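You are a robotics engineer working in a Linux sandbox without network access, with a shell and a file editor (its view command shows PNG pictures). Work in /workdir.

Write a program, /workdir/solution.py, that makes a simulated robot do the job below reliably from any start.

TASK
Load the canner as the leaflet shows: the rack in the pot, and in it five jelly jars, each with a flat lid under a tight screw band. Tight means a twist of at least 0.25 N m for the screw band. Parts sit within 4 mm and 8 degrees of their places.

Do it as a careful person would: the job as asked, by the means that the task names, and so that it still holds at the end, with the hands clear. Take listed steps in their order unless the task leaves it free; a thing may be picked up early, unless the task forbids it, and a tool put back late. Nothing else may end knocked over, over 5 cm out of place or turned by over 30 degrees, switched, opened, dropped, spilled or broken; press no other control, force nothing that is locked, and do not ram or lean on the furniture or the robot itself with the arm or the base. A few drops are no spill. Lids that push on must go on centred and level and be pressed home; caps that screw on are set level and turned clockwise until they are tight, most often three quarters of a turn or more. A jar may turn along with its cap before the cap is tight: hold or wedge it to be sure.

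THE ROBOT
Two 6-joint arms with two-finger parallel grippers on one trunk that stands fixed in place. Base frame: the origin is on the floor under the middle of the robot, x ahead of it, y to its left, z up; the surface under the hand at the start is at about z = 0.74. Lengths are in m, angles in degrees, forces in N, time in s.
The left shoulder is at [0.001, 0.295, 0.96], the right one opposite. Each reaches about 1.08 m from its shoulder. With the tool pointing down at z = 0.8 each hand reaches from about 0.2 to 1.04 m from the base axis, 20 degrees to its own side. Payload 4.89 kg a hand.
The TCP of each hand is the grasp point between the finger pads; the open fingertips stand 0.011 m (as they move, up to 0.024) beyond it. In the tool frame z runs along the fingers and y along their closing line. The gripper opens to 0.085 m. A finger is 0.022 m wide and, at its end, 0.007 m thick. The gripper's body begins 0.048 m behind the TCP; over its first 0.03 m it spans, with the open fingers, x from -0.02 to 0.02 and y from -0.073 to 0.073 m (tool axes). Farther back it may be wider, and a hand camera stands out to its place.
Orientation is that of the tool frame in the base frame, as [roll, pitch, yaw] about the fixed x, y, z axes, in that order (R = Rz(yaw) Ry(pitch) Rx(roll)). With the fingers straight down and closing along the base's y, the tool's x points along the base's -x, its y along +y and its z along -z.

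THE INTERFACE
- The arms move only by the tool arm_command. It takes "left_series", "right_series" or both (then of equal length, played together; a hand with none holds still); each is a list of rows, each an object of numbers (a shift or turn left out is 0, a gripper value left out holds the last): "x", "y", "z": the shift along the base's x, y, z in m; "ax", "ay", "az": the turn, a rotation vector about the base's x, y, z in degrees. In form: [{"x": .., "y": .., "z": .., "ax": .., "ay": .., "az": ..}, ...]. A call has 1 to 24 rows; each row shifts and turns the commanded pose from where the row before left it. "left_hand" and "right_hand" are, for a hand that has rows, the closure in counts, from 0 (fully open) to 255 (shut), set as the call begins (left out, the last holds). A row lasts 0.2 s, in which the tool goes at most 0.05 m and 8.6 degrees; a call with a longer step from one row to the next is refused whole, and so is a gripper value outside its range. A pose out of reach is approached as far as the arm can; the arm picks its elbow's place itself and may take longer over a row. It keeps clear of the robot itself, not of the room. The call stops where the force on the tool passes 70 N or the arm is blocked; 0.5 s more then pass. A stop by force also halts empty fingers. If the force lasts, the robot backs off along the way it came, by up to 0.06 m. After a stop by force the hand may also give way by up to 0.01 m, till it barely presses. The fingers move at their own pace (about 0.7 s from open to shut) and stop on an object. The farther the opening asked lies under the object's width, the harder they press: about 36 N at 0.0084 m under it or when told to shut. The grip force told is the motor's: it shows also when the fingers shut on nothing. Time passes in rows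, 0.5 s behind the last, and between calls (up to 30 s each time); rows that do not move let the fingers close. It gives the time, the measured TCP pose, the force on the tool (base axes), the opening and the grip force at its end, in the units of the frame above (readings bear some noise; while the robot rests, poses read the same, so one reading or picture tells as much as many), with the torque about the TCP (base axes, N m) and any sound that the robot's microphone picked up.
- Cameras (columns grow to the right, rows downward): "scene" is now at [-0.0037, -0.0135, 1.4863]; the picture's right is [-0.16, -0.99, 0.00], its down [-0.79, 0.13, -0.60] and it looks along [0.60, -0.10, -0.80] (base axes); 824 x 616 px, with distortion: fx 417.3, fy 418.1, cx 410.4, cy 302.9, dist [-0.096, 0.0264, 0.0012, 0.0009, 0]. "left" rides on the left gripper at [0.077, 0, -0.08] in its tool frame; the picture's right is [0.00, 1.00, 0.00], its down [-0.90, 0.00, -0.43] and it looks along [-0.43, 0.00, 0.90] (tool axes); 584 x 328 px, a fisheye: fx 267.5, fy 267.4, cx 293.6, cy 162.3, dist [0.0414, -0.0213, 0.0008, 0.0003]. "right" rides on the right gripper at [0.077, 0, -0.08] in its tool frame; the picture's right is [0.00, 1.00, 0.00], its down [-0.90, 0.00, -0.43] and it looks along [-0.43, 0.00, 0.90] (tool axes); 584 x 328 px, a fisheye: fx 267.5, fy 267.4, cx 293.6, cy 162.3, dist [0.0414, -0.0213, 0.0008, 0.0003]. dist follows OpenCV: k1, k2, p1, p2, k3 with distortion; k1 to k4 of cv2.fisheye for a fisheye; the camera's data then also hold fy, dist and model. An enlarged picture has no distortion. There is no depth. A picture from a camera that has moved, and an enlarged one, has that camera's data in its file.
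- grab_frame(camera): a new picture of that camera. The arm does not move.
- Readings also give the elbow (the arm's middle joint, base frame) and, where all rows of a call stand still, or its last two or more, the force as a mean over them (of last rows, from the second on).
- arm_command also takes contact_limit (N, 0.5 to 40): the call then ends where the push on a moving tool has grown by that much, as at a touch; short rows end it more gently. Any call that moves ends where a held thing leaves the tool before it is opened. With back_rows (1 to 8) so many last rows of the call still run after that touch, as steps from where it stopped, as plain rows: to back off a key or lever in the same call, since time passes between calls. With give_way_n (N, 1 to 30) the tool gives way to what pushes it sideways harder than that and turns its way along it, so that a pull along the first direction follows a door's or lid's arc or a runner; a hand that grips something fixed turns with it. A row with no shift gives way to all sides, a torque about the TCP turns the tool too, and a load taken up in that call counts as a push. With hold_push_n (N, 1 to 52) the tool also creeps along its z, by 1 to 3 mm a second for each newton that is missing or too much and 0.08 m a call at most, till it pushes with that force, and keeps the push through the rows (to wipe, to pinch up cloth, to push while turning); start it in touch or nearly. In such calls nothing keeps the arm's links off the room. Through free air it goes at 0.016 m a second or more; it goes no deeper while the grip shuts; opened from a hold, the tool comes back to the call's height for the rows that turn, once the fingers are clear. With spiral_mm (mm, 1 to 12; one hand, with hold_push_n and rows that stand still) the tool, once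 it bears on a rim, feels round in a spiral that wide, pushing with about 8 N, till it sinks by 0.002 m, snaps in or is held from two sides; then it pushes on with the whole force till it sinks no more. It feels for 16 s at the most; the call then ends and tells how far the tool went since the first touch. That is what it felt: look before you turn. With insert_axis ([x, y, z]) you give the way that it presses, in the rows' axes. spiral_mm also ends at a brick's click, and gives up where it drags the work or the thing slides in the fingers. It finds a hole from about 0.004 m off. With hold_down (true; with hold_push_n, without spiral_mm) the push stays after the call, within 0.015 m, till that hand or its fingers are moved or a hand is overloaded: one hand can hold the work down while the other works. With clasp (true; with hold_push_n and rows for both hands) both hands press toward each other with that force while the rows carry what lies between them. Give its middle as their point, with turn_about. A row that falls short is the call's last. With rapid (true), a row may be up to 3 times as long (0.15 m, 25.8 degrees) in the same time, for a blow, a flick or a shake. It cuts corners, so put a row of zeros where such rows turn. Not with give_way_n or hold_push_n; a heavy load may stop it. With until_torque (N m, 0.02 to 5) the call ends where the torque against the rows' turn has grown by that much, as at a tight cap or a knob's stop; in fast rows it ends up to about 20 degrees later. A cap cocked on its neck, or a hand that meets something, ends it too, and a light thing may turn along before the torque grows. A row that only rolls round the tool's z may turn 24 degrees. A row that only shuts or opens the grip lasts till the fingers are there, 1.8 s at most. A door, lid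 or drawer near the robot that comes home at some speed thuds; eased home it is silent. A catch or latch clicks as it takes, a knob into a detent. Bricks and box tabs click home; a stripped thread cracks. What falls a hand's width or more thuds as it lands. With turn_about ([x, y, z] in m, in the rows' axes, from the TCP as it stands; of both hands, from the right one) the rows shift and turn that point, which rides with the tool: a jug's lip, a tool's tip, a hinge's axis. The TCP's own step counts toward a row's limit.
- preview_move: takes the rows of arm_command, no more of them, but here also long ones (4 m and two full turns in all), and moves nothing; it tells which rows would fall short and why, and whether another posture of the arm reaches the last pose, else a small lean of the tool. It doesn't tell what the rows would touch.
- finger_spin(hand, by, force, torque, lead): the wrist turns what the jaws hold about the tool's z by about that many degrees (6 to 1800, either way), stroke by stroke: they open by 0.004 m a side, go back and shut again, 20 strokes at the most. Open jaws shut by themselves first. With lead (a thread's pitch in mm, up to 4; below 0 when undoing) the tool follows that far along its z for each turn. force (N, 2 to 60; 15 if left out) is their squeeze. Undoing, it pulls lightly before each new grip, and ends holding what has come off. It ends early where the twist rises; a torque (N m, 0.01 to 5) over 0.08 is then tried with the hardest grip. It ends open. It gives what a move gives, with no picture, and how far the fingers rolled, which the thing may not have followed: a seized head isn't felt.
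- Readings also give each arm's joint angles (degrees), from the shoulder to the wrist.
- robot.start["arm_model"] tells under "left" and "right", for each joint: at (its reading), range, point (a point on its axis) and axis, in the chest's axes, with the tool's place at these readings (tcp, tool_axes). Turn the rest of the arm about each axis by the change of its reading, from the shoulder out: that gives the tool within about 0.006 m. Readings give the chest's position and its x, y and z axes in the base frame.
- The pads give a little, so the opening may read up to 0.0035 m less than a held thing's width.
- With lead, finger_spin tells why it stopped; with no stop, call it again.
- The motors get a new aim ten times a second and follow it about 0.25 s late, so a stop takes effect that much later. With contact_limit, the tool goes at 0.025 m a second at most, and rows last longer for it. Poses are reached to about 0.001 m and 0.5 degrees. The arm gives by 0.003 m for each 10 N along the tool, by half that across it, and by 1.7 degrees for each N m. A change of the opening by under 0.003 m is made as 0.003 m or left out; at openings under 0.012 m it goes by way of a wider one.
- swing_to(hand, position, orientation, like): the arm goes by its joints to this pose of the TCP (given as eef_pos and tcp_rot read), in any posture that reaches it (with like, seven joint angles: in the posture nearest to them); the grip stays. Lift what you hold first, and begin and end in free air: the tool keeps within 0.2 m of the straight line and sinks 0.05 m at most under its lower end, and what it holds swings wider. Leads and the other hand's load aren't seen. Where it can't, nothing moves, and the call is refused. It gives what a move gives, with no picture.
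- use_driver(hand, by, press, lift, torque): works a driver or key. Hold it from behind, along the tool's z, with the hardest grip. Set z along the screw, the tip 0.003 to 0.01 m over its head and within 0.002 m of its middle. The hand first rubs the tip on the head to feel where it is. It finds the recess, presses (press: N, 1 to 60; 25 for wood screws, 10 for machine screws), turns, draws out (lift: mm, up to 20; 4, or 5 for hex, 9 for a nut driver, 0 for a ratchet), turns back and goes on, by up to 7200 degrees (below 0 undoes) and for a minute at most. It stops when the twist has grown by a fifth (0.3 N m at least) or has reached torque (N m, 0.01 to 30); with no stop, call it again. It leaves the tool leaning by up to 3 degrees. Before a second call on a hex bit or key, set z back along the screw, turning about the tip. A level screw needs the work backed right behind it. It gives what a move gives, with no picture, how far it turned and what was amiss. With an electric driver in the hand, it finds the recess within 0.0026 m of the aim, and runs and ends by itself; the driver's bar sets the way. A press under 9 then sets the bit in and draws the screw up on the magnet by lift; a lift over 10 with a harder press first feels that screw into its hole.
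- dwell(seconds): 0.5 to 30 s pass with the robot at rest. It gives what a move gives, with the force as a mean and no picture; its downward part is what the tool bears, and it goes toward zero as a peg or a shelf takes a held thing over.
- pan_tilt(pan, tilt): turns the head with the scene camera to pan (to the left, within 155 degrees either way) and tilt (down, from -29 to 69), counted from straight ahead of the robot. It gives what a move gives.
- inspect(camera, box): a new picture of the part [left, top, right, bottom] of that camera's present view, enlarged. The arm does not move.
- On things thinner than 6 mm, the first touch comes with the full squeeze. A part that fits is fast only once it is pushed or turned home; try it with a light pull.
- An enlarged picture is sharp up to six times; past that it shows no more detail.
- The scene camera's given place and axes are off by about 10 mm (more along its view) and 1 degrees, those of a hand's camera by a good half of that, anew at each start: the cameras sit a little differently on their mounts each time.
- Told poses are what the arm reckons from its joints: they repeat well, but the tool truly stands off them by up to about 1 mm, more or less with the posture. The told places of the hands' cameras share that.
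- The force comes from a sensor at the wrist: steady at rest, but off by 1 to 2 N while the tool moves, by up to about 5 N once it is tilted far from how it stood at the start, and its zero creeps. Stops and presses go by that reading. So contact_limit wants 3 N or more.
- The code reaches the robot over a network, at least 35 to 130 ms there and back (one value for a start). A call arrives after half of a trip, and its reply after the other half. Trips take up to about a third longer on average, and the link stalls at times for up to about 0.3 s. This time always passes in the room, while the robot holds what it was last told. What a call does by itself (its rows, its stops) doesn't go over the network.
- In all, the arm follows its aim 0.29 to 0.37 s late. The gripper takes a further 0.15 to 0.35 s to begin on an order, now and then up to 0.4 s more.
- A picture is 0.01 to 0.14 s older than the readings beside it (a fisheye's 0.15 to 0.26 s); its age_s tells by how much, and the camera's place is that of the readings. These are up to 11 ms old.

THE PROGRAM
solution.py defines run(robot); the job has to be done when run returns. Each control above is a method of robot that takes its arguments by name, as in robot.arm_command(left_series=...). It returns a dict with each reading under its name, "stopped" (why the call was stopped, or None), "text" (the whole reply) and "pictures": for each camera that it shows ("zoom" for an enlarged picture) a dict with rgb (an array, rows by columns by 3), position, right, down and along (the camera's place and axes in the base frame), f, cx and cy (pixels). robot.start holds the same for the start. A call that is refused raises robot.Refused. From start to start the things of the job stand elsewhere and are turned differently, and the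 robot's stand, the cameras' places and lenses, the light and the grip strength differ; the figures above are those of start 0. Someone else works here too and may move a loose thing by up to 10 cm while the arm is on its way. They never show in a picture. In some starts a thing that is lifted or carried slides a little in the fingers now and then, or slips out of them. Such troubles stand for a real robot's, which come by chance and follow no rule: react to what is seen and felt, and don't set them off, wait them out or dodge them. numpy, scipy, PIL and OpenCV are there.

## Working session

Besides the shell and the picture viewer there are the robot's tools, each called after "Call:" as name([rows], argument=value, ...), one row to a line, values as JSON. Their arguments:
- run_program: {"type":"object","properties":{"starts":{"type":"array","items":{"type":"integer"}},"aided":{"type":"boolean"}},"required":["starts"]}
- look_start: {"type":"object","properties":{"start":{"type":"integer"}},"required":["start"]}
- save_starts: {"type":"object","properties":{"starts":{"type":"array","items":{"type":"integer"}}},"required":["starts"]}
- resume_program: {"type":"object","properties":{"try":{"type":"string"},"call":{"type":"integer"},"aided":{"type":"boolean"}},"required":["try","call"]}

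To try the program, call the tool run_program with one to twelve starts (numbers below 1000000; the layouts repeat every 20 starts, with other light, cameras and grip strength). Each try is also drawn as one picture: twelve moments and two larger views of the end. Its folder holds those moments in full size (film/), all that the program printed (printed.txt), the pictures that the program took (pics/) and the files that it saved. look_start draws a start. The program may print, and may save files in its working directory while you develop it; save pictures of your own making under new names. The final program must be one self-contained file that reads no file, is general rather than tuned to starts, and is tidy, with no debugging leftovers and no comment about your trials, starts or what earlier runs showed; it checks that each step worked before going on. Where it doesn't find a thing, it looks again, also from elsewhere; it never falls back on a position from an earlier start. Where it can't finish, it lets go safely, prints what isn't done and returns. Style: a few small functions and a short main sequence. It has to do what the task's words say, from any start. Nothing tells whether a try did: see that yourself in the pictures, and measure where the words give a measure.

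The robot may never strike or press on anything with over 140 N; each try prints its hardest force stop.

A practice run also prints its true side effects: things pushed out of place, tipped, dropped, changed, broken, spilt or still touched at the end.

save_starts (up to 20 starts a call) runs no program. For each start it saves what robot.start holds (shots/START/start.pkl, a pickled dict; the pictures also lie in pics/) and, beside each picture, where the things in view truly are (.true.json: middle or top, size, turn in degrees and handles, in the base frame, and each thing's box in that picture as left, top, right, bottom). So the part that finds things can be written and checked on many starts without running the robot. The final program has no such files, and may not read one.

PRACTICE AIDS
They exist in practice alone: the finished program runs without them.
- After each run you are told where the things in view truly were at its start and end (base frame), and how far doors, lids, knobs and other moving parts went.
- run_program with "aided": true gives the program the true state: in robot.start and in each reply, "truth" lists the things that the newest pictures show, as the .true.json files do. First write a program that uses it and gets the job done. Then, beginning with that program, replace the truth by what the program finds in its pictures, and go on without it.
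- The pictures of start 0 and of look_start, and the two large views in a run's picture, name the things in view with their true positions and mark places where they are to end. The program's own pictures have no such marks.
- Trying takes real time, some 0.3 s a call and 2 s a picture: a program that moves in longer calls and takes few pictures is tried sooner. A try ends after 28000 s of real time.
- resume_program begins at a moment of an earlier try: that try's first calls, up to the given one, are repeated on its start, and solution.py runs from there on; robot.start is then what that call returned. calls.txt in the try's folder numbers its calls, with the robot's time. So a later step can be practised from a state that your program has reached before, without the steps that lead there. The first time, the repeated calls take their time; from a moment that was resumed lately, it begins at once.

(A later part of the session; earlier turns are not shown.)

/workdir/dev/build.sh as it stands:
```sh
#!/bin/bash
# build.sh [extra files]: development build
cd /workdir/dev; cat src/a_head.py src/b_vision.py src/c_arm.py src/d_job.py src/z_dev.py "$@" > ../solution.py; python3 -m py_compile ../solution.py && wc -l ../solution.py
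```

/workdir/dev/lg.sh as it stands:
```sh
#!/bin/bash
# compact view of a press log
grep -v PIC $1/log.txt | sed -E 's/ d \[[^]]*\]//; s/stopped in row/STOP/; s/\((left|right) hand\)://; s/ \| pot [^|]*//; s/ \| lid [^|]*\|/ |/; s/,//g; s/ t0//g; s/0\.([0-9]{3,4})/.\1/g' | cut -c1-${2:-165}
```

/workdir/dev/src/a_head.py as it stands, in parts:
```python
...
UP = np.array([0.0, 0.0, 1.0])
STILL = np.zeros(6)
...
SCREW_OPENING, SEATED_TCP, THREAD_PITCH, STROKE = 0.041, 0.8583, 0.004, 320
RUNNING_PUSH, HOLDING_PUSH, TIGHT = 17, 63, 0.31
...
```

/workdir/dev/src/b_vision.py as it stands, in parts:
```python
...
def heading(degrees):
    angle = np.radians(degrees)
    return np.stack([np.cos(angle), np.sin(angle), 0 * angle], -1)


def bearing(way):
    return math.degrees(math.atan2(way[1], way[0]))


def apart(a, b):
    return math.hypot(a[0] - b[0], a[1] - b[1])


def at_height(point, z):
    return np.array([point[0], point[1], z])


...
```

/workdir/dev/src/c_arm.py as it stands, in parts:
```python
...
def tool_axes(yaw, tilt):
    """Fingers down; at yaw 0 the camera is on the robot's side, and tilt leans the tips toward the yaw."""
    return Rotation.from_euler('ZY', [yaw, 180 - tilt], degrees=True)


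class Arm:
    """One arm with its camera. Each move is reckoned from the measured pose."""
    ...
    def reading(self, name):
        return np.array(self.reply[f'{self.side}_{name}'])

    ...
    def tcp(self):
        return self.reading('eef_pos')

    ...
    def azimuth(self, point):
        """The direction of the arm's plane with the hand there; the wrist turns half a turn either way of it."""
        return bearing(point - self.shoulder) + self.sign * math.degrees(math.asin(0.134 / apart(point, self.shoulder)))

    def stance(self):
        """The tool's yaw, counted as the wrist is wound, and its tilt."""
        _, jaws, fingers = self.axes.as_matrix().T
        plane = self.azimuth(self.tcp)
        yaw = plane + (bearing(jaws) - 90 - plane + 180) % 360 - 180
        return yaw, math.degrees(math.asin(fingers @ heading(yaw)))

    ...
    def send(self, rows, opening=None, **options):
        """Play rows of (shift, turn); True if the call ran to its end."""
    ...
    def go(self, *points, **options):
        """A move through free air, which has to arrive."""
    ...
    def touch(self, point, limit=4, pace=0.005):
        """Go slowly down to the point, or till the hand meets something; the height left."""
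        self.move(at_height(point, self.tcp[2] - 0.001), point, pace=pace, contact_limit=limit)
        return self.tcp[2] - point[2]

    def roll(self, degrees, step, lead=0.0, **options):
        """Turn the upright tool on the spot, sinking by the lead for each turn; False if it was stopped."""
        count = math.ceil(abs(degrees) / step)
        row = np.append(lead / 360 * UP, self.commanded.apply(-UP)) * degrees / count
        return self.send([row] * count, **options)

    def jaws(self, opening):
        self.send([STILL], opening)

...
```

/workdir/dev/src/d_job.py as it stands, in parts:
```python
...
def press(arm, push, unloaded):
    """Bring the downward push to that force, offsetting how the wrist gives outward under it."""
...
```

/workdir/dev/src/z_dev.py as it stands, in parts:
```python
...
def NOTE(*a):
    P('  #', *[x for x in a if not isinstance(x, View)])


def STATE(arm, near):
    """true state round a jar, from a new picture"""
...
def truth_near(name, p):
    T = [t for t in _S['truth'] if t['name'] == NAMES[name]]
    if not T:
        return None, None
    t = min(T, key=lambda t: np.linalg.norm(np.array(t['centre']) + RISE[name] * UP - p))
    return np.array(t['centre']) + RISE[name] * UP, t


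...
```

```bash
cd /workdir; for r in runs/*/log.txt; do echo -n "$r "; grep -E "'hand': (112|106|109)" $r | head -3 | sed -E 's/.* w ([0-9.]+) ([0-9.]+).*/\1 \2;/' | tr '\n' ' '; echo; done; ls runs/021_start17 | grep -v pkl; sed -n 280,292p runs/021_start17/calls.txt | cut -c1-200; nproc; python3 -c "import mujoco" 
```

```text
runs/005_start0/log.txt 
runs/006_start0/log.txt 
runs/007_start0/log.txt 
runs/008_start0/log.txt 
runs/009_start0/log.txt 
runs/010_start0/log.txt 
runs/011_start0/log.txt 
runs/012_start0/log.txt 
runs/013_start1/log.txt 0.0577 24.3; 
runs/013_start14/log.txt 
runs/013_start17/log.txt 0.0569 18.3; 0.0581 21.4; 
runs/014_start0/log.txt 
runs/015_start0/log.txt 
runs/016_start0/log.txt 
runs/017_start14/log.txt 0.0569 26.9; 0.0569 30.8; 0.0569 30.7; 
runs/017_start17/log.txt 
runs/017_start3/log.txt 
runs/018_start14/log.txt 0.0569 27.8; 0.058 32.4; 0.058 30.4; 
runs/018_start17/log.txt 0.0569 18.4; 0.0581 21.5; 0.0571 19.8; 
runs/018_start3/log.txt 0.0576 27.4; 0.0579 28.1; 0.0573 25.6; 
runs/019_start0/log.txt 
runs/020_start0/log.txt 0.0591 35.0; 0.0591 29.4; 0.0591 28.6; 
runs/021_start14/log.txt 0.0569 27.8; 0.058 33.0; 0.058 30.5; 
runs/021_start17/log.txt 0.0569 18.2; 0.0581 21.3; 0.0571 21.0; 
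runs/021_start3/log.txt 0.0576 27.2; 0.0576 27.6; 0.0579 29.5; 
calls.txt
film
film.png
log.txt
pics
printed.txt
solution.py
280 427.2 s arm_command
281 428.3 s arm_command
282 428.4 s inspect
283 432.4 s arm_command
284 433.7 s arm_command
285 436.4 s arm_command
286 436.5 s inspect
287 437.8 s arm_command
288 439.2 s arm_command
289 440.3 s arm_command
290 441.2 s arm_command
291 445.2 s arm_command
292 446.1 s arm_command
2
```

```bash
cd /workdir; cat dev/l7.py; python3 dev/l7.py runs/021_start14 runs/021_start3 2>&1 | cut -c1-200 | head -90
```

```text
import re,sys
for run in sys.argv[1:]:
    print('==',run); out=[];n=0;on=False
    for line in open(f'/workdir/runs/{run}/log.txt'):
        if '# height' in line or 'contact_limit' in line and '016' in run: on=True; out=[]
        m=re.match(r'\s*(\d+)\s+([\d.]+) ([lr]) (\d+) (\{.*\})? ?\[([^]]*)\] d \[[^]]*\] \[([^]]*)\] F \[([^]]*)\] T \[([^]]*)\] w ([\d.]+) ([\d.]+)',line)
        if m and on:
            F=[float(x) for x in m[8].split(',')];T=[float(x) for x in m[9].split(',')];p=[float(x) for x in m[6].split(',')]
            if F[2]>10: out.append('%s%s F%.0f w%.1f g%.0f z%.1f%s'%(m[3],m[4],F[2],float(m[10])*1000,float(m[11]),(p[2]-0.8583)*1000,' T%.2f'%T[2] if abs(T[2])>0.07 else ''))
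        if ('# twist' in line or 'TRUE' in line and '016' in run) and out:
            if len(out)>3 and n<7: print(' | '.join(out[1:9])); n+=1
            out=[]
== runs/021_start14
Traceback (most recent call last):
  File "/workdir/dev/l7.py", line 4, in <module>
    for line in open(f'/workdir/runs/{run}/log.txt'):
                ~~~~^^^^^^^^^^^^^^^^^^^^^^^^^^^^^^^^
FileNotFoundError: [Errno 2] No such file or directory: '/workdir/runs/runs/021_start14/log.txt'
```

```bash
cd /workdir; for r in 008 009 010 011 012; do echo "== $r"; sed -n '/^def experiment/,$p' runs/${r}_start0/solution.py | head -50; done | cut -c1-170 | head -170
```

```text
== 008
== 009
== 010
== 011
== 012
```

```bash
cd /workdir; python3 dev/l7.py 021_start14 021_start3 021_start17 2>&1 | cut -c1-250; for r in 010 011 012; do echo "== $r"; tail -32 runs/${r}_start0/solution.py | cut -c1-170; done; 
```

```text
== 021_start14
l1 F16 w43.2 g4 z0.9 | l10 F18 w38.5 g3 z-0.1 T0.13 | l3 F43 w59.8 g23 z-8.1 | l1 F10 w68.0 g4 z-22.1 | l1 F12 w51.8 g9 z-17.1
l1 F16 w40.3 g2 z-0.1 | l3 F17 w40.7 g3 z-0.1 T0.14 | l3 F50 w49.0 g20 z-4.4 | l1 F10 w72.0 g6 z-26.0 | l1 F12 w56.5 g9 z-19.7 | l1 F10 w49.7 g6 z-15.2
l1 F16 w41.8 g2 z-0.3 | l2 F13 w40.7 g0 z-0.2 | l4 F52 w50.0 g22 z-4.6 | l1 F51 w58.0 g25 z-8.6 | l1 F11 w58.7 g8 z-21.9 | l1 F13 w50.4 g9 z-16.2
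l1 F18 w42.1 g3 z-0.6 | l2 F18 w39.6 g3 z-0.6 | l3 F56 w42.5 g15 z-2.0 | l1 F12 w52.9 g10 z-17.2
l1 F17 w38.2 g3 z-0.1 | l2 F20 w38.5 g4 z-0.2 T0.12 | l3 F40 w61.6 g22 z-8.3
l1 F15 w41.0 g2 z-0.2 | l2 F18 w41.8 g3 z-0.3 T0.09 | l3 F24 w58.7 g13 z-16.3 | l1 F11 w41.0 g0 z-9.3
l1 F18 w38.5 g3 z0.0 | l3 F18 w38.5 g2 z0.0 T0.13 | l3 F43 w60.1 g23 z-8.1 | l3 F17 w40.0 g4 z-0.8
== 021_start3
l1 F15 w41.3 g2 z1.2 | l9 F17 w41.6 g4 z-0.4 T0.08 | l3 F51 w45.6 g14 z-1.8 | l1 F63 w46.4 g22 z-2.1 | l4 F63 w46.4 g21 z-2.1 T0.37
l1 F18 w40.0 g3 z1.8 | l10 F18 w40.0 g3 z0.0 T0.13 | l3 F56 w43.5 g15 z-0.9 | l1 F61 w44.5 g17 z-1.2 | l4 F62 w44.0 g17 z-1.2 T0.37
l1 F15 w41.6 g2 z1.2 | l9 F14 w46.4 g3 z-1.4 | l4 F42 w62.7 g22 z-7.9 | l2 F14 w88.0 g5 z-32.9
l1 F16 w44.0 g2 z-0.9 | l2 F17 w38.7 g3 z0.1 T0.09 | l3 F50 w52.0 g23 z-3.6 | l1 F59 w45.6 g19 z-1.7 | l1 F63 w43.5 g18 z-1.2 | l4 F64 w43.5 g18 z-1.2 T0.44 | l4 F17 w39.7 g3 z0.0
r11 F16 w41.3 g3 z0.2 | r3 F58 w41.3 g14 z-0.2 | r1 F60 w42.9 g16 z-0.6 | r1 F64 w43.5 g17 z-0.7 | r4 F62 w43.5 g18 z-0.8 T0.35 | r4 F12 w36.0 g1 z1.1
r1 F18 w39.7 g3 z0.3 | r4 F21 w40.0 g4 z0.2 T0.14 | r3 F46 w56.0 g21 z-4.3 | r2 F63 w49.3 g22 z-2.0 | r4 F64 w49.3 g22 z-2.3 T0.37
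== 021_start17
l1 F15 w41.5 g2 z1.5 | l10 F17 w42.0 g3 z0.0 T0.12 | l3 F46 w48.5 g15 z-1.8 | l2 F23 w88.1 g5 z-23.2 | l1 F10 w75.1 g7 z-15.3 | l1 F16 w64.3 g9 z-9.0 | l1 F15 w45.6 g4 z-1.8
l1 F16 w42.0 g2 z-0.1 | l3 F17 w42.5 g3 z-0.1 T0.12 | l3 F32 w67.7 g14 z-9.3 | l2 F26 w46.1 g7 z-1.2
l1 F17 w42.5 g2 z0.0 | l5 F18 w42.7 g4 z-0.1 T0.13 | l3 F53 w37.9 g16 z0.3 | l1 F19 w88.1 g5 z-24.1 | l1 F12 w72.5 g8 z-12.9 | l1 F22 w47.5 g7 z-2.1
l1 F14 w42.0 g3 z0.2 | l5 F16 w42.5 g3 z0.0 T0.10 | l3 F51 w37.7 g14 z0.4 | l1 F21 w87.6 g4 z-24.6 | l1 F10 w76.8 g5 z-15.3 | l1 F14 w66.0 g6 z-9.2 | l1 F18 w43.2 g4 z-0.7
l1 F15 w42.0 g2 z0.0 | l4 F17 w42.5 g2 z0.0 T0.12 | l3 F50 w37.7 g14 z0.4 | l1 F21 w87.6 g5 z-23.9 | l1 F12 w68.4 g6 z-10.5 | l1 F18 w46.1 g5 z-1.7
l1 F15 w42.5 g2 z0.1 | l4 F16 w42.5 g3 z0.0 T0.11 | l3 F36 w61.7 g15 z-7.0 | l2 F27 w88.1 g3 z-25.5 | l1 F13 w70.3 g8 z-12.3 | l1 F20 w46.8 g6 z-2.2
l1 F15 w42.5 g2 z0.0 | l4 F17 w42.7 g2 z0.0 T0.13 | l3 F10 w86.9 g5 z-22.3 | l1 F23 w49.7 g9 z-2.7
== 010
def up(p,z): return np.array([p[0],p[1],z])
def near(r,name,p):
    return min(things(r,name),key=lambda t:np.linalg.norm(np.array(t['centre'][:len(p)])-p))
def state(L,c):
    r=L.robot.grab_frame(camera='scene'); 
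    T={t['name'][-3:]:t for t in r['truth'] if np.hypot(*(np.array(t['centre'][:2])-c[:2]))<0.085}
    P('    ',' | '.join('%s %s y%s t%s'%(n,t['centre'],t['yaw'],t['tilt']) for n,t in T.items() if n!='lid'),'REL',(T['and']['yaw']-T['jar']['yaw']-94)%360-360)
    return T
def vec(v,k=('x','y','z')): return dict(zip(k,map(float,v)))
def roll(L,d,n): return [vec(L.R[:,2]*d,('ax','ay','az'))]*n
def run(robot):
    L=Arm(robot,'left'); c=L.p
    L.cmd([{'z':0.02}],grip=counts(0.068))
    def regrip():
        L.cmd([{'z':0.004}],grip=counts(0.068),tag='open'); L.cmd([{'z':0.02}],tag='up')
        c=np.array(state(L,L.p)['and']['centre'])
        L.go(up(c,0.87),60,0); L.go(up(c,0.842),rest=1); L.grip(255)
    regrip()
    L.cmd([{}]*4,hold_push_n=12,tag='press')
    for k in range(2): L.cmd(roll(L,5,2),hold_push_n=12,tag='flat')
    y=L.R[:,1]
    for s in (1,1,-1,-1,-1,-1): L.cmd([vec(y*s*0.0006)]*2,hold_push_n=12,tag='side')
    state(L,c)
    for k in range(2): L.cmd(roll(L,5,2),hold_push_n=12,tag='side-turn')
    state(L,c)
    regrip()
    L.cmd([{'z':0.003}],tag='lift')
    L.cmd([vec(L.R[:,0]*2,('ax','ay','az'))]*2,turn_about=[0,0,-0.06],tag='tilt')
    L.cmd([{}]*5,hold_push_n=12,tag='press');state(L,c)
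    for k in range(4): L.cmd(roll(L,5,2),hold_push_n=12,tag='tilt-turn')
    state(L,c)
    L.cmd([{'z':0.004}],grip=counts(0.068),tag='open');state(L,c)
== 011
    a.go(p,psi,tilt,rest=1,**kw)
    for i in range(n):
        if np.linalg.norm(a.p-p)<0.0003: break
        a.go(p,tag='fix',rest=1)
def up(p,z): return np.array([p[0],p[1],z])
def near(r,name,p):
    return min(things(r,name),key=lambda t:np.linalg.norm(np.array(t['centre'][:len(p)])-p))
def state(L,c):
    r=L.robot.grab_frame(camera='scene'); 
    T={t['name'][-3:]:t for t in r['truth'] if np.hypot(*(np.array(t['centre'][:2])-c[:2]))<0.085}
    P('    ',' | '.join('%s %s y%s t%s'%(n,t['centre'],t['yaw'],t['tilt']) for n,t in T.items() if n!='lid'),'REL',(T['and']['yaw']-T['jar']['yaw']-94)%360-360)
    return T
def vec(v,k=('x','y','z')): return dict(zip(k,map(float,v)))
def roll(L,d,n): return [vec(L.R[:,2]*d,('ax','ay','az'))]*n
def level(L,c,z,psi,grip=None):
    L.sync(); L.cmd([vec(Rot.from_matrix(tool_rot(L.psi)@L.R.T).as_rotvec(degrees=True)/3,('ax','ay','az'))]*3,tag='level'); L.go(up(c,z),psi,0,grip=grip)
def run(robot):
    L=Arm(robot,'left'); c=L.p
    L.cmd([{'z':0.02}],grip=counts(0.068))
    def regrip(psi):
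        L.cmd([{'z':0.002}],grip=counts(0.068),tag='open'); L.cmd([{'z':0.02}],tag='up')
        c=np.array(state(L,L.p)['and']['centre'])
        level(L,c,0.87,psi); L.go(up(c,0.842),rest=1); L.grip(255)
    for sg in (1,-1):
        regrip(40)
        L.cmd([{'z':0.002}],tag='lift')
        for k in range(4):
            L.cmd([vec(L.R[:,0]*1.5*sg,('ax','ay','az'))]*2,turn_about=[0,0,-0.06],tag='tilt'); 
        state(L,c)
        L.cmd(roll(L,4,3),tag='tilt-turn'); state(L,c)
        L.cmd([vec(L.R[:,0]*-3*sg,('ax','ay','az'))]*4,turn_about=[0,0,-0.06],tag='untilt'); 
    L.cmd([{'z':0.002}],grip=counts(0.068),tag='open');state(L,c)
== 012
    a.go(p,psi,tilt,rest=1,**kw)
    for i in range(n):
        if np.linalg.norm(a.p-p)<0.0003: break
        a.go(p,tag='fix',rest=1)
def up(p,z): return np.array([p[0],p[1],z])
def near(r,name,p):
    return min(things(r,name),key=lambda t:np.linalg.norm(np.array(t['centre'][:len(p)])-p))
def state(L,c):
    r=L.robot.grab_frame(camera='scene'); 
    T={t['name'][-3:]:t for t in r['truth'] if np.hypot(*(np.array(t['centre'][:2])-c[:2]))<0.085}
    P('    ',' | '.join('%s %s y%s t%s'%(n,t['centre'],t['yaw'],t['tilt']) for n,t in T.items() if n!='lid'),'REL',(T['and']['yaw']-T['jar']['yaw']-94)%360-360)
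    return T
def vec(v,k=('x','y','z')): return dict(zip(k,map(float,v)))
def roll(L,d,n): return [vec(L.R[:,2]*d,('ax','ay','az'))]*n
def level(L,c,z,psi,grip=None):
    L.sync(); L.cmd([vec(Rot.from_matrix(tool_rot(L.psi)@L.R.T).as_rotvec(degrees=True)/3,('ax','ay','az'))]*3,tag='level'); L.go(up(c,z),psi,0,grip=grip)
def F(L): return np.array(L.g('mean force') or L.g('force'))
def run(robot):
    L=Arm(robot,'left'); c=L.p
    L.cmd([{'z':0.02}],grip=counts(0.046))
    for w,f,psi in [(0.046,52,90),(0.046,64,40),(0.040,64,130)]:
        c=np.array(state(L,L.p)['and']['centre'])
        level(L,c,0.866,psi,grip=counts(w))
        L.cmd([{'z':-0.002}]*8,contact_limit=5,tag='touch')
        for k in range(5):
            f0=F(L)
            if abs(f0[2]-f)<2 and np.hypot(*f0[:2])<2: break
            L.cmd([vec(np.array([f0[0]*0.00015,f0[1]*0.00015,-min(f-f0[2],35)*0.0003])/3)]*3+[{}]*2,tag='press')
        for k in range(3):
            L.cmd([{'az':-5}]*2,tag='turn'); state(L,c)
        L.cmd([{'z':0.005}]*4,tag='up');L.cmd([{'z':0.005}]*3,tag='up')
    state(L,c)
```

```bash
cd /workdir/dev; cat > x3.py <<'EOF'


def true_centre(arm, near):
    arm.robot.grab_frame(camera=arm.side)
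    return at_height(truth_near('jar', near)[0], 0.836)


def run_down(arm, c):
    seated = at_height(c, SEATED_TCP)
    wound = arm.azimuth(seated) + STROKE / 2
    arm.go(seated + 0.012 * UP, stance=(wound, 0), opening=SCREW_OPENING)
    unloaded = arm.reading('force')[2]
    height = arm.touch(seated - 0.003 * UP) - 0.003
    NOTE('height', round(height * 1000, 1))
    press(arm, RUNNING_PUSH, unloaded) and arm.roll(-np.clip(360 * height / THREAD_PITCH + 20, 20, STROKE), 20, THREAD_PITCH)
    press(arm, 0, unloaded)
    arm.go(at_height(arm.tcp, seated[2] + 0.014))
    arm.roll(wound - arm.stance()[0], 22)
    STATE(arm, c)


def hard_turn(arm, c, yaw, w, ox, oy, push, steps=4, deg=5):
    NOTE('=========', yaw, w, ox, oy, push)
    c = true_centre(arm, c)
    p = c + tool_axes(yaw, 0).apply([ox, oy, 0]) + 0.0245 * UP
    arm.go(at_height(arm.tcp, 0.875))
    arm.go(p + 0.008 * UP, stance=(yaw, 0), opening=w)
    arm.send([STILL] * 3)
    F0, T0 = arm.reading('force'), arm.reading('wrist_torque')
    NOTE('touch', arm.touch(p - 0.004 * UP) - 0.004)
    press(arm, push, F0[2])
    for k in range(steps + 1):
        if k:
            arm.send([np.array([0, 0, 0, 0, 0, -deg / 2])] * 2 + [STILL] * 2, turn_about=list(map(float, (c - arm.tcp) * [1, 1, 0])))
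        F, T, r = arm.reading('force') - F0, arm.reading('wrist_torque') - T0, arm.tcp - c
        rad = heading(bearing(r))
        NOTE('tau %.2f  Tz %.2f  Ft %.1f Fr %.1f Fz %.1f  w %.1f r %.1f z %.1f' % (T[2] + np.cross(r, F)[2], T[2], np.cross(rad, F)[2], rad @ F, F[2], arm.reading('width') * 1000, apart(arm.tcp, c) * 1000, (arm.tcp[2] - p[2]) * 1000))
        if k % 2 == 0:
            STATE(arm, c)
    press(arm, 0, F0[2])
    arm.go(at_height(arm.tcp, 0.875))
    STATE(arm, c)


def experiment(robot):
    robot.start = dict(robot.dwell(seconds=0.5)); robot.start['pictures'] = {}
    arm = Arm(robot, 'left')
    arm.jaws(0.070); arm.go(at_height(arm.tcp, 0.875))
    c = true_centre(arm, arm.tcp)
    run_down(arm, c); run_down(arm, c)
    plane = arm.azimuth(c)
    hard_turn(arm, c, plane, 0.0003, 0, 0.021, 55)
    hard_turn(arm, c, plane, 0.0003, 0.019, 0, 55)
    hard_turn(arm, c, plane, 0.026, 0.014, 0, 55)
EOF
./build.sh x3.py
```

```text
1059 ../solution.py
```

Call:
resume_program(try="005_start0", call=89, aided=true)

```text
start 0: the program ran to its end; ended at 199 s after 79 calls; force stops 1, the hardest at 70 N; side effects: none; picture: runs/022_start0/film.png
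truly, at the start (base frame, m): canner pot middle [0.617, -0.112, 0.79], turned -86.0 degrees; jar rack middle [0.636, 0.226, 0.81], turned -86.0 degrees; jelly jar middle [0.404, -0.206, 0.779], turned -89.0 degrees; flat lid middle [0.689, -0.354, 0.763], turned -80.0 degrees; jelly jar middle [0.369, -0.292, 0.779], turned 113.0 degrees; flat lid middle [0.704, -0.437, 0.763], turned -80.0 degrees; jelly jar middle [0.438, -0.403, 0.779], turned -143.0 degrees; flat lid middle [0.72, -0.521, 0.763], turned -80.0 degrees; jelly jar middle [0.488, -0.526, 0.779], turned 44.0 degrees; flat lid middle [0.614, -0.41, 0.763], turned -80.0 degrees; jelly jar middle [0.479, -0.627, 0.779], turned -16.0 degrees; flat lid middle [0.629, -0.495, 0.763], turned -80.0 degrees; screw band middle [0.399, -0.106, 0.748], turned -105.0 degrees; screw band middle [0.431, -0.016, 0.748], turned -91.0 degrees; screw band middle [0.409, 0.086, 0.748], turned 26.0 degrees; screw band middle [0.57, 0.426, 0.748], turned 94.0 degrees
truly, at the end (base frame, m): canner pot middle [0.617, -0.112, 0.79], turned -86.0 degrees; jar rack middle [0.619, -0.112, 0.814], turned -86.0 degrees; jelly jar middle [0.404, -0.206, 0.779], turned -89.0 degrees; flat lid middle [0.689, -0.354, 0.763], turned -80.0 degrees; jelly jar middle [0.369, -0.292, 0.779], turned 113.0 degrees; flat lid middle [0.704, -0.437, 0.763], turned -80.0 degrees; jelly jar middle [0.559, -0.16, 0.793], turned -168.0 degrees; flat lid middle [0.72, -0.521, 0.763], turned -80.0 degrees; jelly jar middle [0.488, -0.526, 0.779], turned 44.0 degrees; flat lid middle [0.56, -0.161, 0.833], turned -104.0 degrees; jelly jar middle [0.479, -0.627, 0.779], turned -16.0 degrees; flat lid middle [0.629, -0.495, 0.763], turned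 -80.0 degrees; screw band middle [0.399, -0.106, 0.748], turned -105.0 degrees; screw band middle [0.559, -0.16, 0.828], turned -170.0 degrees; screw band middle [0.409, 0.086, 0.748], turned 26.0 degrees; screw band middle [0.405, 0.241, 0.748], turned 72.0 degrees
```

```bash
cd /workdir; dev/lg.sh runs/022_start0 190
```

```text
   3  108.8 l 1 {'hand': 46} [.5583 -.1622 .848] [-179.8 0.3 -100.1] F [-0.27 -0.03 0.78] T [-0.01 -0.06 0.02] w .0699 0.0   
   4  110.0 l 2  [.5579 -.1619 .8752] [179.7 0.3 -100.1] F [-0.2 -0.3 0.6] T [0.05 -0.01 0.0] w .0705 0.1   
   6  112.2 l 7 {'hand': 133} [.5583 -.1631 .8702] [-179.9 0.0 -59.3] F [0.1 0.3 0.7] T [-0.04 0.0 0.01] w .0411 0.1   
   7  113.7 l 4 {'contact_limit': 4} [.5583 -.1631 .8632] [-179.9 0.0 -59.3] F [0.6 -0.2 2.2] T [0.03 0.08 0.03] w .0411 0.0 STOP 4  the force on the tool changed by as much as was asked; th
  # height 4.9
   8  115.4 l 1  [.558 -.1633 .8623] [179.7 0.1 -59.4] F [-0.8 0.6 13.7] T [-0.04 0.14 0.01] w .0429 3.7   
   9  116.3 l 1  [.5575 -.1634 .8632] [-180.0 0.1 -59.4] F [-0.6 -0.2 17.4] T [-0.07 0.07 0.02] w .0381 2.7   
  10  120.2 l 16  [.5582 -.1637 .8598] [180.0 -0.2 -19.1] F [1.5 -1.7 17.6] T [-0.03 0.11 0.06] w .0381 2.2   
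  11  121.3 l 2  [.5585 -.1633 .8602] [180.0 0.0 -19.1] F [0.2 -1.0 3.3] T [0.09 0.05 0.03] w .0369 0.0   
  12  122.2 l 2  [.5586 -.163 .8705] [-179.9 0.0 -19.3] F [0.0 0.0 0.1] T [0.0 0.01 0.02] w .0411 0.1 STOP 2  the held thing left the tool; the commanded pose is now the measured o  
  13  125.9 l 15  [.5585 -.1632 .8705] [-179.9 0.1 -59.2] F [-0.2 0.0 0.6] T [0.02 -0.02 0.01] w .0411 0.1   
   TRUE jar [.559 -.163 .793] y-105 | band [.559 -.163 0.83] y30| rack [.617 -.112 .814] y-86 REL 135
  15  127.1 l 2 {'hand': 133} [.5585 -.1632 .8705] [-179.9 0.1 -59.4] F [0.1 0.1 0.3] T [0.0 0.01 0.01] w .0411 0.0   
  16  128.7 l 5 {'contact_limit': 4} [.5577 -.1627 .8598] [179.8 -0.2 -59.9] F [-0.1 -0.1 1.9] T [0.02 -0.01 0.01] w .0411 0.1 STOP 5  the force on the tool changed by as much as was asked; 
  # height 1.5
  17  130.4 l 1  [.5582 -.1623 .8599] [-180.0 0.0 -59.9] F [2.8 0.5 14.5] T [0.06 -0.13 0.01] w .0381 3.7   
  18  132.7 l 8  [.5573 -.1619 .8584] [-179.8 -0.2 145.5] F [-0.3 -0.4 14.4] T [0.17 -0.11 0.05] w .0375 1.9   
  19  133.6 l 1  [.5574 -.1619 .8587] [-179.9 -0.1 145.0] F [-0.4 0.3 3.8] T [0.07 -0.05 0.04] w .0372 1.2   
  20  134.6 l 1  [.5573 -.1626 .8588] [-179.5 0.0 145.0] F [-0.4 -0.1 0.2] T [0.0 -0.05 0.01] w .0411 0.0 STOP 1  the held thing left the tool; the commanded pose is now the measured o  
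  21  135.7 l 2  [.5573 -.1625 .8721] [-179.9 -0.2 145.0] F [-0.2 -0.2 0.3] T [0.04 -0.02 0.02] w .0411 0.0   
  22  138.0 l 8  [.5572 -.1624 .8717] [179.9 0.0 -59.4] F [0.3 -0.2 -0.1] T [0.04 0.05 0.01] w .0411 0.1   
   TRUE jar [.557 -.162 .793] y-126 | band [.557 -.162 .828] y-125| rack [.617 -.112 .814] y-86 REL 1
  # ========= -39.43095708742359 .0003 0 .021 55
  25  139.3 l 2  [.5573 -.1626 .8754] [179.9 0.0 -59.4] F [0.3 0.1 -0.5] T [-0.01 0.05 0.01] w .0411 0.1   
  26  144.4 l 22 {'hand': 255} [.5696 -.1453 .8692] [-179.7 0.0 140.6] F [-0.4 -0.6 0.6] T [0.09 -0.07 0.01] w 0.0 21.3   
  27  145.8 l 3  [.5695 -.1454 .8693] [-179.7 0.0 140.6] F [-0.21 -0.41 0.76] T [0.12 -0.04 0.01] w 0.0 21.0   
  28  147.3 l 4 {'contact_limit': 4} [.5709 -.1465 .8598] [179.9 -0.2 140.6] F [-0.1 0.2 0.7] T [-0.02 -0.05 0.02] w 0.0 25.8 STOP 4  the force on the tool changed by as much as was asked; t
  # touch -.0006999999999999194
  29  148.8 l 4  [.5715 -.1463 .8594] [179.7 -0.2 140.6] F [0.4 0.4 44.8] T [-0.01 -0.21 0.02] w 0.0 25.8   
  30  149.7 l 1  [.5714 -.1462 .8593] [179.7 -0.2 140.7] F [0.9 -0.6 54.7] T [-0.11 -0.2 0.01] w 0.0 25.6   
  # tau -0.01  Tz 0.00  Ft -0.7 Fr 0.9 Fz 54.2  w 0.0 r 21.4 z -1.2
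   TRUE jar [.558 -.162 .793] y-126 | band [.558 -.162 .828] y-125| rack [.617 -.112 .814] y-86 REL 1
  32  151.3 l 4 {'turn_about': [-.014399999999999968 -.01580000000000001 -0.0]} [.5722 -.1467 .8593] [179.6 -0.3 136.0] F [-0.78 2.16 55.57] T [-0.09 -0.16 0.1] w 0.0 25.8   
  # tau 0.14  Tz 0.09  Ft 2.5 Fr 1.8 Fz 53.4  w 0.0 r 21.6 z -1.2
  33  152.8 l 4 {'turn_about': [-.015199999999999991 -.015300000000000008 -0.0]} [.5732 -.1476 .8592] [179.3 -0.5 130.7] F [-1.18 4.38 55.87] T [-0.01 -0.14 0.11] w 0.0 25.9   
  # tau 0.19  Tz 0.10  Ft 4.0 Fr 3.0 Fz 56.1  w 0.0 r 21.7 z -1.3
   TRUE jar [.557 -.161 .793] y-132 | band [.557 -.161 .828] y-132| rack [.617 -.112 .814] y-86 REL 0
  35  154.5 l 4 {'turn_about': [-.016199999999999992 -.014399999999999996 -0.0]} [.5744 -.149 .8592] [179.0 -0.7 125.9] F [-1.23 5.79 55.82] T [-0.17 -0.15 0.1] w 0.0 26.0   
  # tau 0.22  Tz 0.09  Ft 6.1 Fr 3.2 Fz 55.9  w 0.0 r 21.7 z -1.3
  36  156.0 l 4 {'turn_about': [-.01739999999999997 -.013000000000000012 -0.0]} [.5757 -.1504 .8593] [179.0 -0.6 121.0] F [-0.25 4.64 55.6] T [-0.07 -0.16 0.13] w 0.0 25.6   
  # tau 0.21  Tz 0.12  Ft 4.3 Fr 2.8 Fz 54.9  w 0.0 r 22.0 z -1.2
   TRUE jar [.558 -.161 .793] y-140 | band [.558 -.161 .828] y-141| rack [.617 -.113 .814] y-86 REL -1
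  38  157.7 l 4  [.5757 -.1512 .8597] [179.1 -0.5 120.8] F [-0.5 2.1 11.1] T [0.08 0.0 0.02] w 0.0 26.4   
  39  158.6 l 1  [.5754 -.152 0.86] [179.1 -0.5 120.8] F [0.2 0.6 1.7] T [0.0 -0.01 0.02] w 0.0 25.6   
  40  159.7 l 2  [.5757 -.1521 .8745] [179.9 -0.4 120.8] F [0.1 -0.7 0.1] T [0.11 0.01 0.02] w 0.0 21.1   
   TRUE jar [.558 -.163 .793] y-140 | band [.558 -.163 .828] y-142| rack [.617 -.113 .814] y-86 REL -2
  # ========= -39.43095708742359 .0003 .019 0 55
  43  161.1 l 2  [.576 -.1523 .8756] [179.9 -0.4 120.8] F [-0.1 0.1 -0.1] T [0.0 -0.02 0.03] w 0.0 20.8   
  44  162.6 l 4 {'hand': 255} [.5435 -.1507 .868] [-179.8 0.1 140.5] F [0.3 0.3 0.3] T [-0.03 0.03 0.01] w 0.0 20.7   
  45  163.9 l 3  [.5436 -.1508 .868] [-179.8 0.1 140.4] F [0.38 0.02 0.5] T [0.02 0.01 0.01] w 0.0 21.1   
  46  165.4 l 4 {'contact_limit': 4} [.543 -.151 0.86] [-179.8 0.1 140.4] F [-0.1 -0.4 1.4] T [0.06 -0.04 0.01] w 0.0 26.0 STOP 4  the force on the tool changed by as much as was asked; the 
  # touch -.0004999999999999415
  47  166.9 l 4  [.542 -.1504 .8591] [-179.8 -0.6 140.4] F [1.8 -0.4 43.3] T [0.23 0.18 0.0] w 0.0 25.7   
  48  167.8 l 1  [.5422 -.1503 .859] [-179.8 -0.7 140.4] F [-0.2 -1.0 57.4] T [0.24 0.13 0.02] w 0.0 26.0   
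  # tau 0.03  Tz 0.01  Ft 1.0 Fr -0.3 Fz 57.0  w 0.0 r 20.3 z -1.5
   TRUE jar [.557 -.163 .793] y-140 t1 | band [.557 -.162 .829] y-142 t1| rack [.617 -.113 .814] y-86 REL -2
  50  169.5 l 4 {'turn_about': [.015800000000000036 -.012700000000000017 -0.0]} [.5423 -0.15 .8589] [-179.9 -1.1 135.5] F [-3.2 -2.35 56.31] T [0.14 0.17 0.08] w 0.0 25.9   
  # tau 0.15  Tz 0.07  Ft 3.9 Fr 0.8 Fz 54.4  w 0.0 r 20.4 z -1.6
  51  171.0 l 4 {'turn_about': [.015700000000000047 -.013000000000000012 -0.0]} [.5429 -.1491 .8588] [-179.7 -0.9 130.5] F [-4.04 -4.06 56.16] T [0.09 0.31 0.06] w 0.0 25.9   
  # tau 0.17  Tz 0.05  Ft 5.7 Fr 0.0 Fz 53.8  w 0.0 r 20.5 z -1.7
   TRUE jar [.558 -.162 .793] y-142 t1 | band [.557 -.161 .829] y-144 t1| rack [.617 -.113 .814] y-86 REL -2
  53  172.6 l 4 {'turn_about': [.015100000000000002 -.013899999999999996 -0.0]} [.5432 -.1482 .8589] [-179.7 -0.9 125.7] F [-5.1 -4.55 56.47] T [0.08 0.26 0.06] w 0.0 25.7   
  # tau 0.18  Tz 0.05  Ft 6.4 Fr -0.7 Fz 52.0  w 0.0 r 20.9 z -1.6
  54  174.1 l 4 {'turn_about': [.014800000000000035 -.014800000000000008 -0.0]} [.5444 -.1478 .8587] [180.0 -1.0 120.5] F [-5.81 -5.76 56.1] T [0.14 0.21 0.08] w 0.0 26.4   
  # tau 0.23  Tz 0.07  Ft 8.0 Fr 0.6 Fz 61.6  w 0.0 r 20.4 z -1.8
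   TRUE jar [.559 -.161 .793] y-146 t1 | band [.558 -.161 .829] y-148 t1| rack [.618 -.113 .814] y-86 REL -2
  56  175.8 l 4  [.547 -.1466 .8599] [179.8 -0.2 120.3] F [-2.9 -1.7 5.5] T [0.01 -0.01 0.02] w 0.0 25.9   
  57  176.7 l 1  [.548 -.1454 0.86] [179.4 0.0 120.3] F [-0.5 0.0 1.2] T [-0.01 -0.01 0.03] w 0.0 25.9   
  58  177.8 l 2  [.548 -.1457 .8749] [-179.9 0.1 120.3] F [0.2 -0.1 0.2] T [0.04 0.02 0.01] w 0.0 20.2   
   TRUE jar [0.56 -.161 .793] y-148 | band [0.56 -.161 .828] y-150| rack [.619 -.112 .814] y-86 REL -2
  # ========= -39.43095708742359 .026 .014 0 55
  61  179.2 l 2  [.5481 -.1456 .8748] [-179.9 0.1 120.3] F [0.3 -0.1 0.1] T [0.04 0.04 0.01] w 0.0 20.8   
  62  180.7 l 4 {'hand': 178} [.5492 -.1522 .8692] [179.8 -0.1 140.8] F [-0.2 0.1 0.2] T [0.0 -0.03 0.01] w .0261 0.0   
  63  182.0 l 3  [.5492 -.1522 .8693] [179.8 -0.1 140.8] F [-0.01 0.0 0.49] T [0.01 0.0 0.02] w .0261 0.0   
  64  183.4 l 4 {'contact_limit': 4} [.5491 -.152 0.86] [179.8 -0.2 140.8] F [-0.2 -0.2 1.6] T [0.03 -0.04 0.02] w .0261 0.1 STOP 4  the force on the tool changed by as much as was asked; th
  # touch -.0004999999999999415
  65  185.5 l 4  [.5488 -.1522 .8592] [179.9 -0.9 140.8] F [-0.3 2.4 49.8] T [-0.08 0.11 0.0] w .0243 8.4   
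  66  186.4 l 1  [.5488 -.1521 .8592] [-179.9 -0.8 140.7] F [0.0 -1.5 52.5] T [0.13 0.17 0.02] w .024 6.7   
  67  187.4 l 1  [.5488 -.1523 .8591] [179.9 -1.0 140.7] F [1.8 -2.7 46.0] T [0.2 0.32 0.03] w .024 6.8   
  68  188.3 l 1  [.5483 -.1528 .859] [179.7 -1.0 140.8] F [0.7 -2.0 60.1] T [0.16 0.27 0.04] w .0249 8.9   
  69  189.7 l 1  [.5492 -.1523 .8597] [179.9 -1.2 140.8] F [0.6 -0.1 6.7] T [0.04 -0.03 0.0] w .0219 0.1 STOP 1  the force on the tool passed its limit at 70 N (the readings are from   
  # tau -0.02  Tz -0.02  Ft -0.3 Fr -0.5 Fz 6.2  w 21.9 r 13.9 z -0.8
   TRUE jar [.559 -0.16 .793] y-149 | band [.559 -0.16 .828] y-151| rack [.619 -.112 .814] y-86 REL -2
  71  191.3 l 4 {'turn_about': [.010800000000000032 -.008700000000000013 -0.0]} [.5497 -.1518 .8596] [179.9 -1.1 136.0] F [-0.63 -0.84 7.27] T [0.02 0.01 0.01] w .0219 0.0   
  # tau 0.00  Tz -0.01  Ft 0.9 Fr -0.0 Fz 6.7  w 21.9 r 13.8 z -0.9
  72  192.8 l 4 {'turn_about': [.010300000000000087 -.009200000000000014 -0.0]} [.5509 -.1512 .8598] [-180.0 -0.9 130.8] F [0.19 -0.78 6.73] T [0.03 0.01 0.02] w .0219 0.0   
  # tau 0.00  Tz 0.00  Ft 0.3 Fr -0.9 Fz 5.7  w 21.9 r 13.4 z -0.7
   TRUE jar [.559 -.161 .793] y-158 | band [.559 -.161 .828] y-160| rack [.619 -.112 .814] y-86 REL -2
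  74  194.4 l 4 {'turn_about': [.009100000000000108 -.009800000000000003 -0.0]} [.5518 -.1502 .8597] [179.8 -0.9 125.8] F [-0.54 -0.07 6.86] T [0.08 0.09 0.03] w .0219 0.7   
  # tau 0.01  Tz 0.01  Ft 0.3 Fr 0.4 Fz 7.1  w 21.9 r 13.6 z -0.8
  75  195.9 l 4 {'turn_about': [.008200000000000096 -.010800000000000004 -0.0]} [.5526 -.1497 .8598] [179.9 -0.8 120.8] F [-0.92 -0.71 6.98] T [0.04 0.02 0.04] w .0219 0.2   
  # tau 0.03  Tz 0.02  Ft 0.9 Fr -0.0 Fz 6.6  w 21.9 r 13.5 z -0.7
   TRUE jar [.559 -0.16 .793] y-168 | band [.559 -0.16 .828] y-170| rack [.619 -.112 .814] y-86 REL -2
  77  197.7 l 1  [.5535 -0.15 .8611] [179.9 -0.9 120.8] F [-0.5 -0.4 1.0] T [0.06 -0.08 0.0] w .0261 0.2   
  78  198.8 l 2  [.5532 -.1498 .8748] [179.9 -0.9 120.8] F [0.2 -0.3 0.0] T [0.04 0.04 0.01] w .0261 0.0   
   TRUE jar [.559 -0.16 .793] y-168 | band [.559 -0.16 .828] y-170| rack [.619 -.112 .814] y-86 REL -2
real time 663.6504490375519 cpu 1.340321182
```

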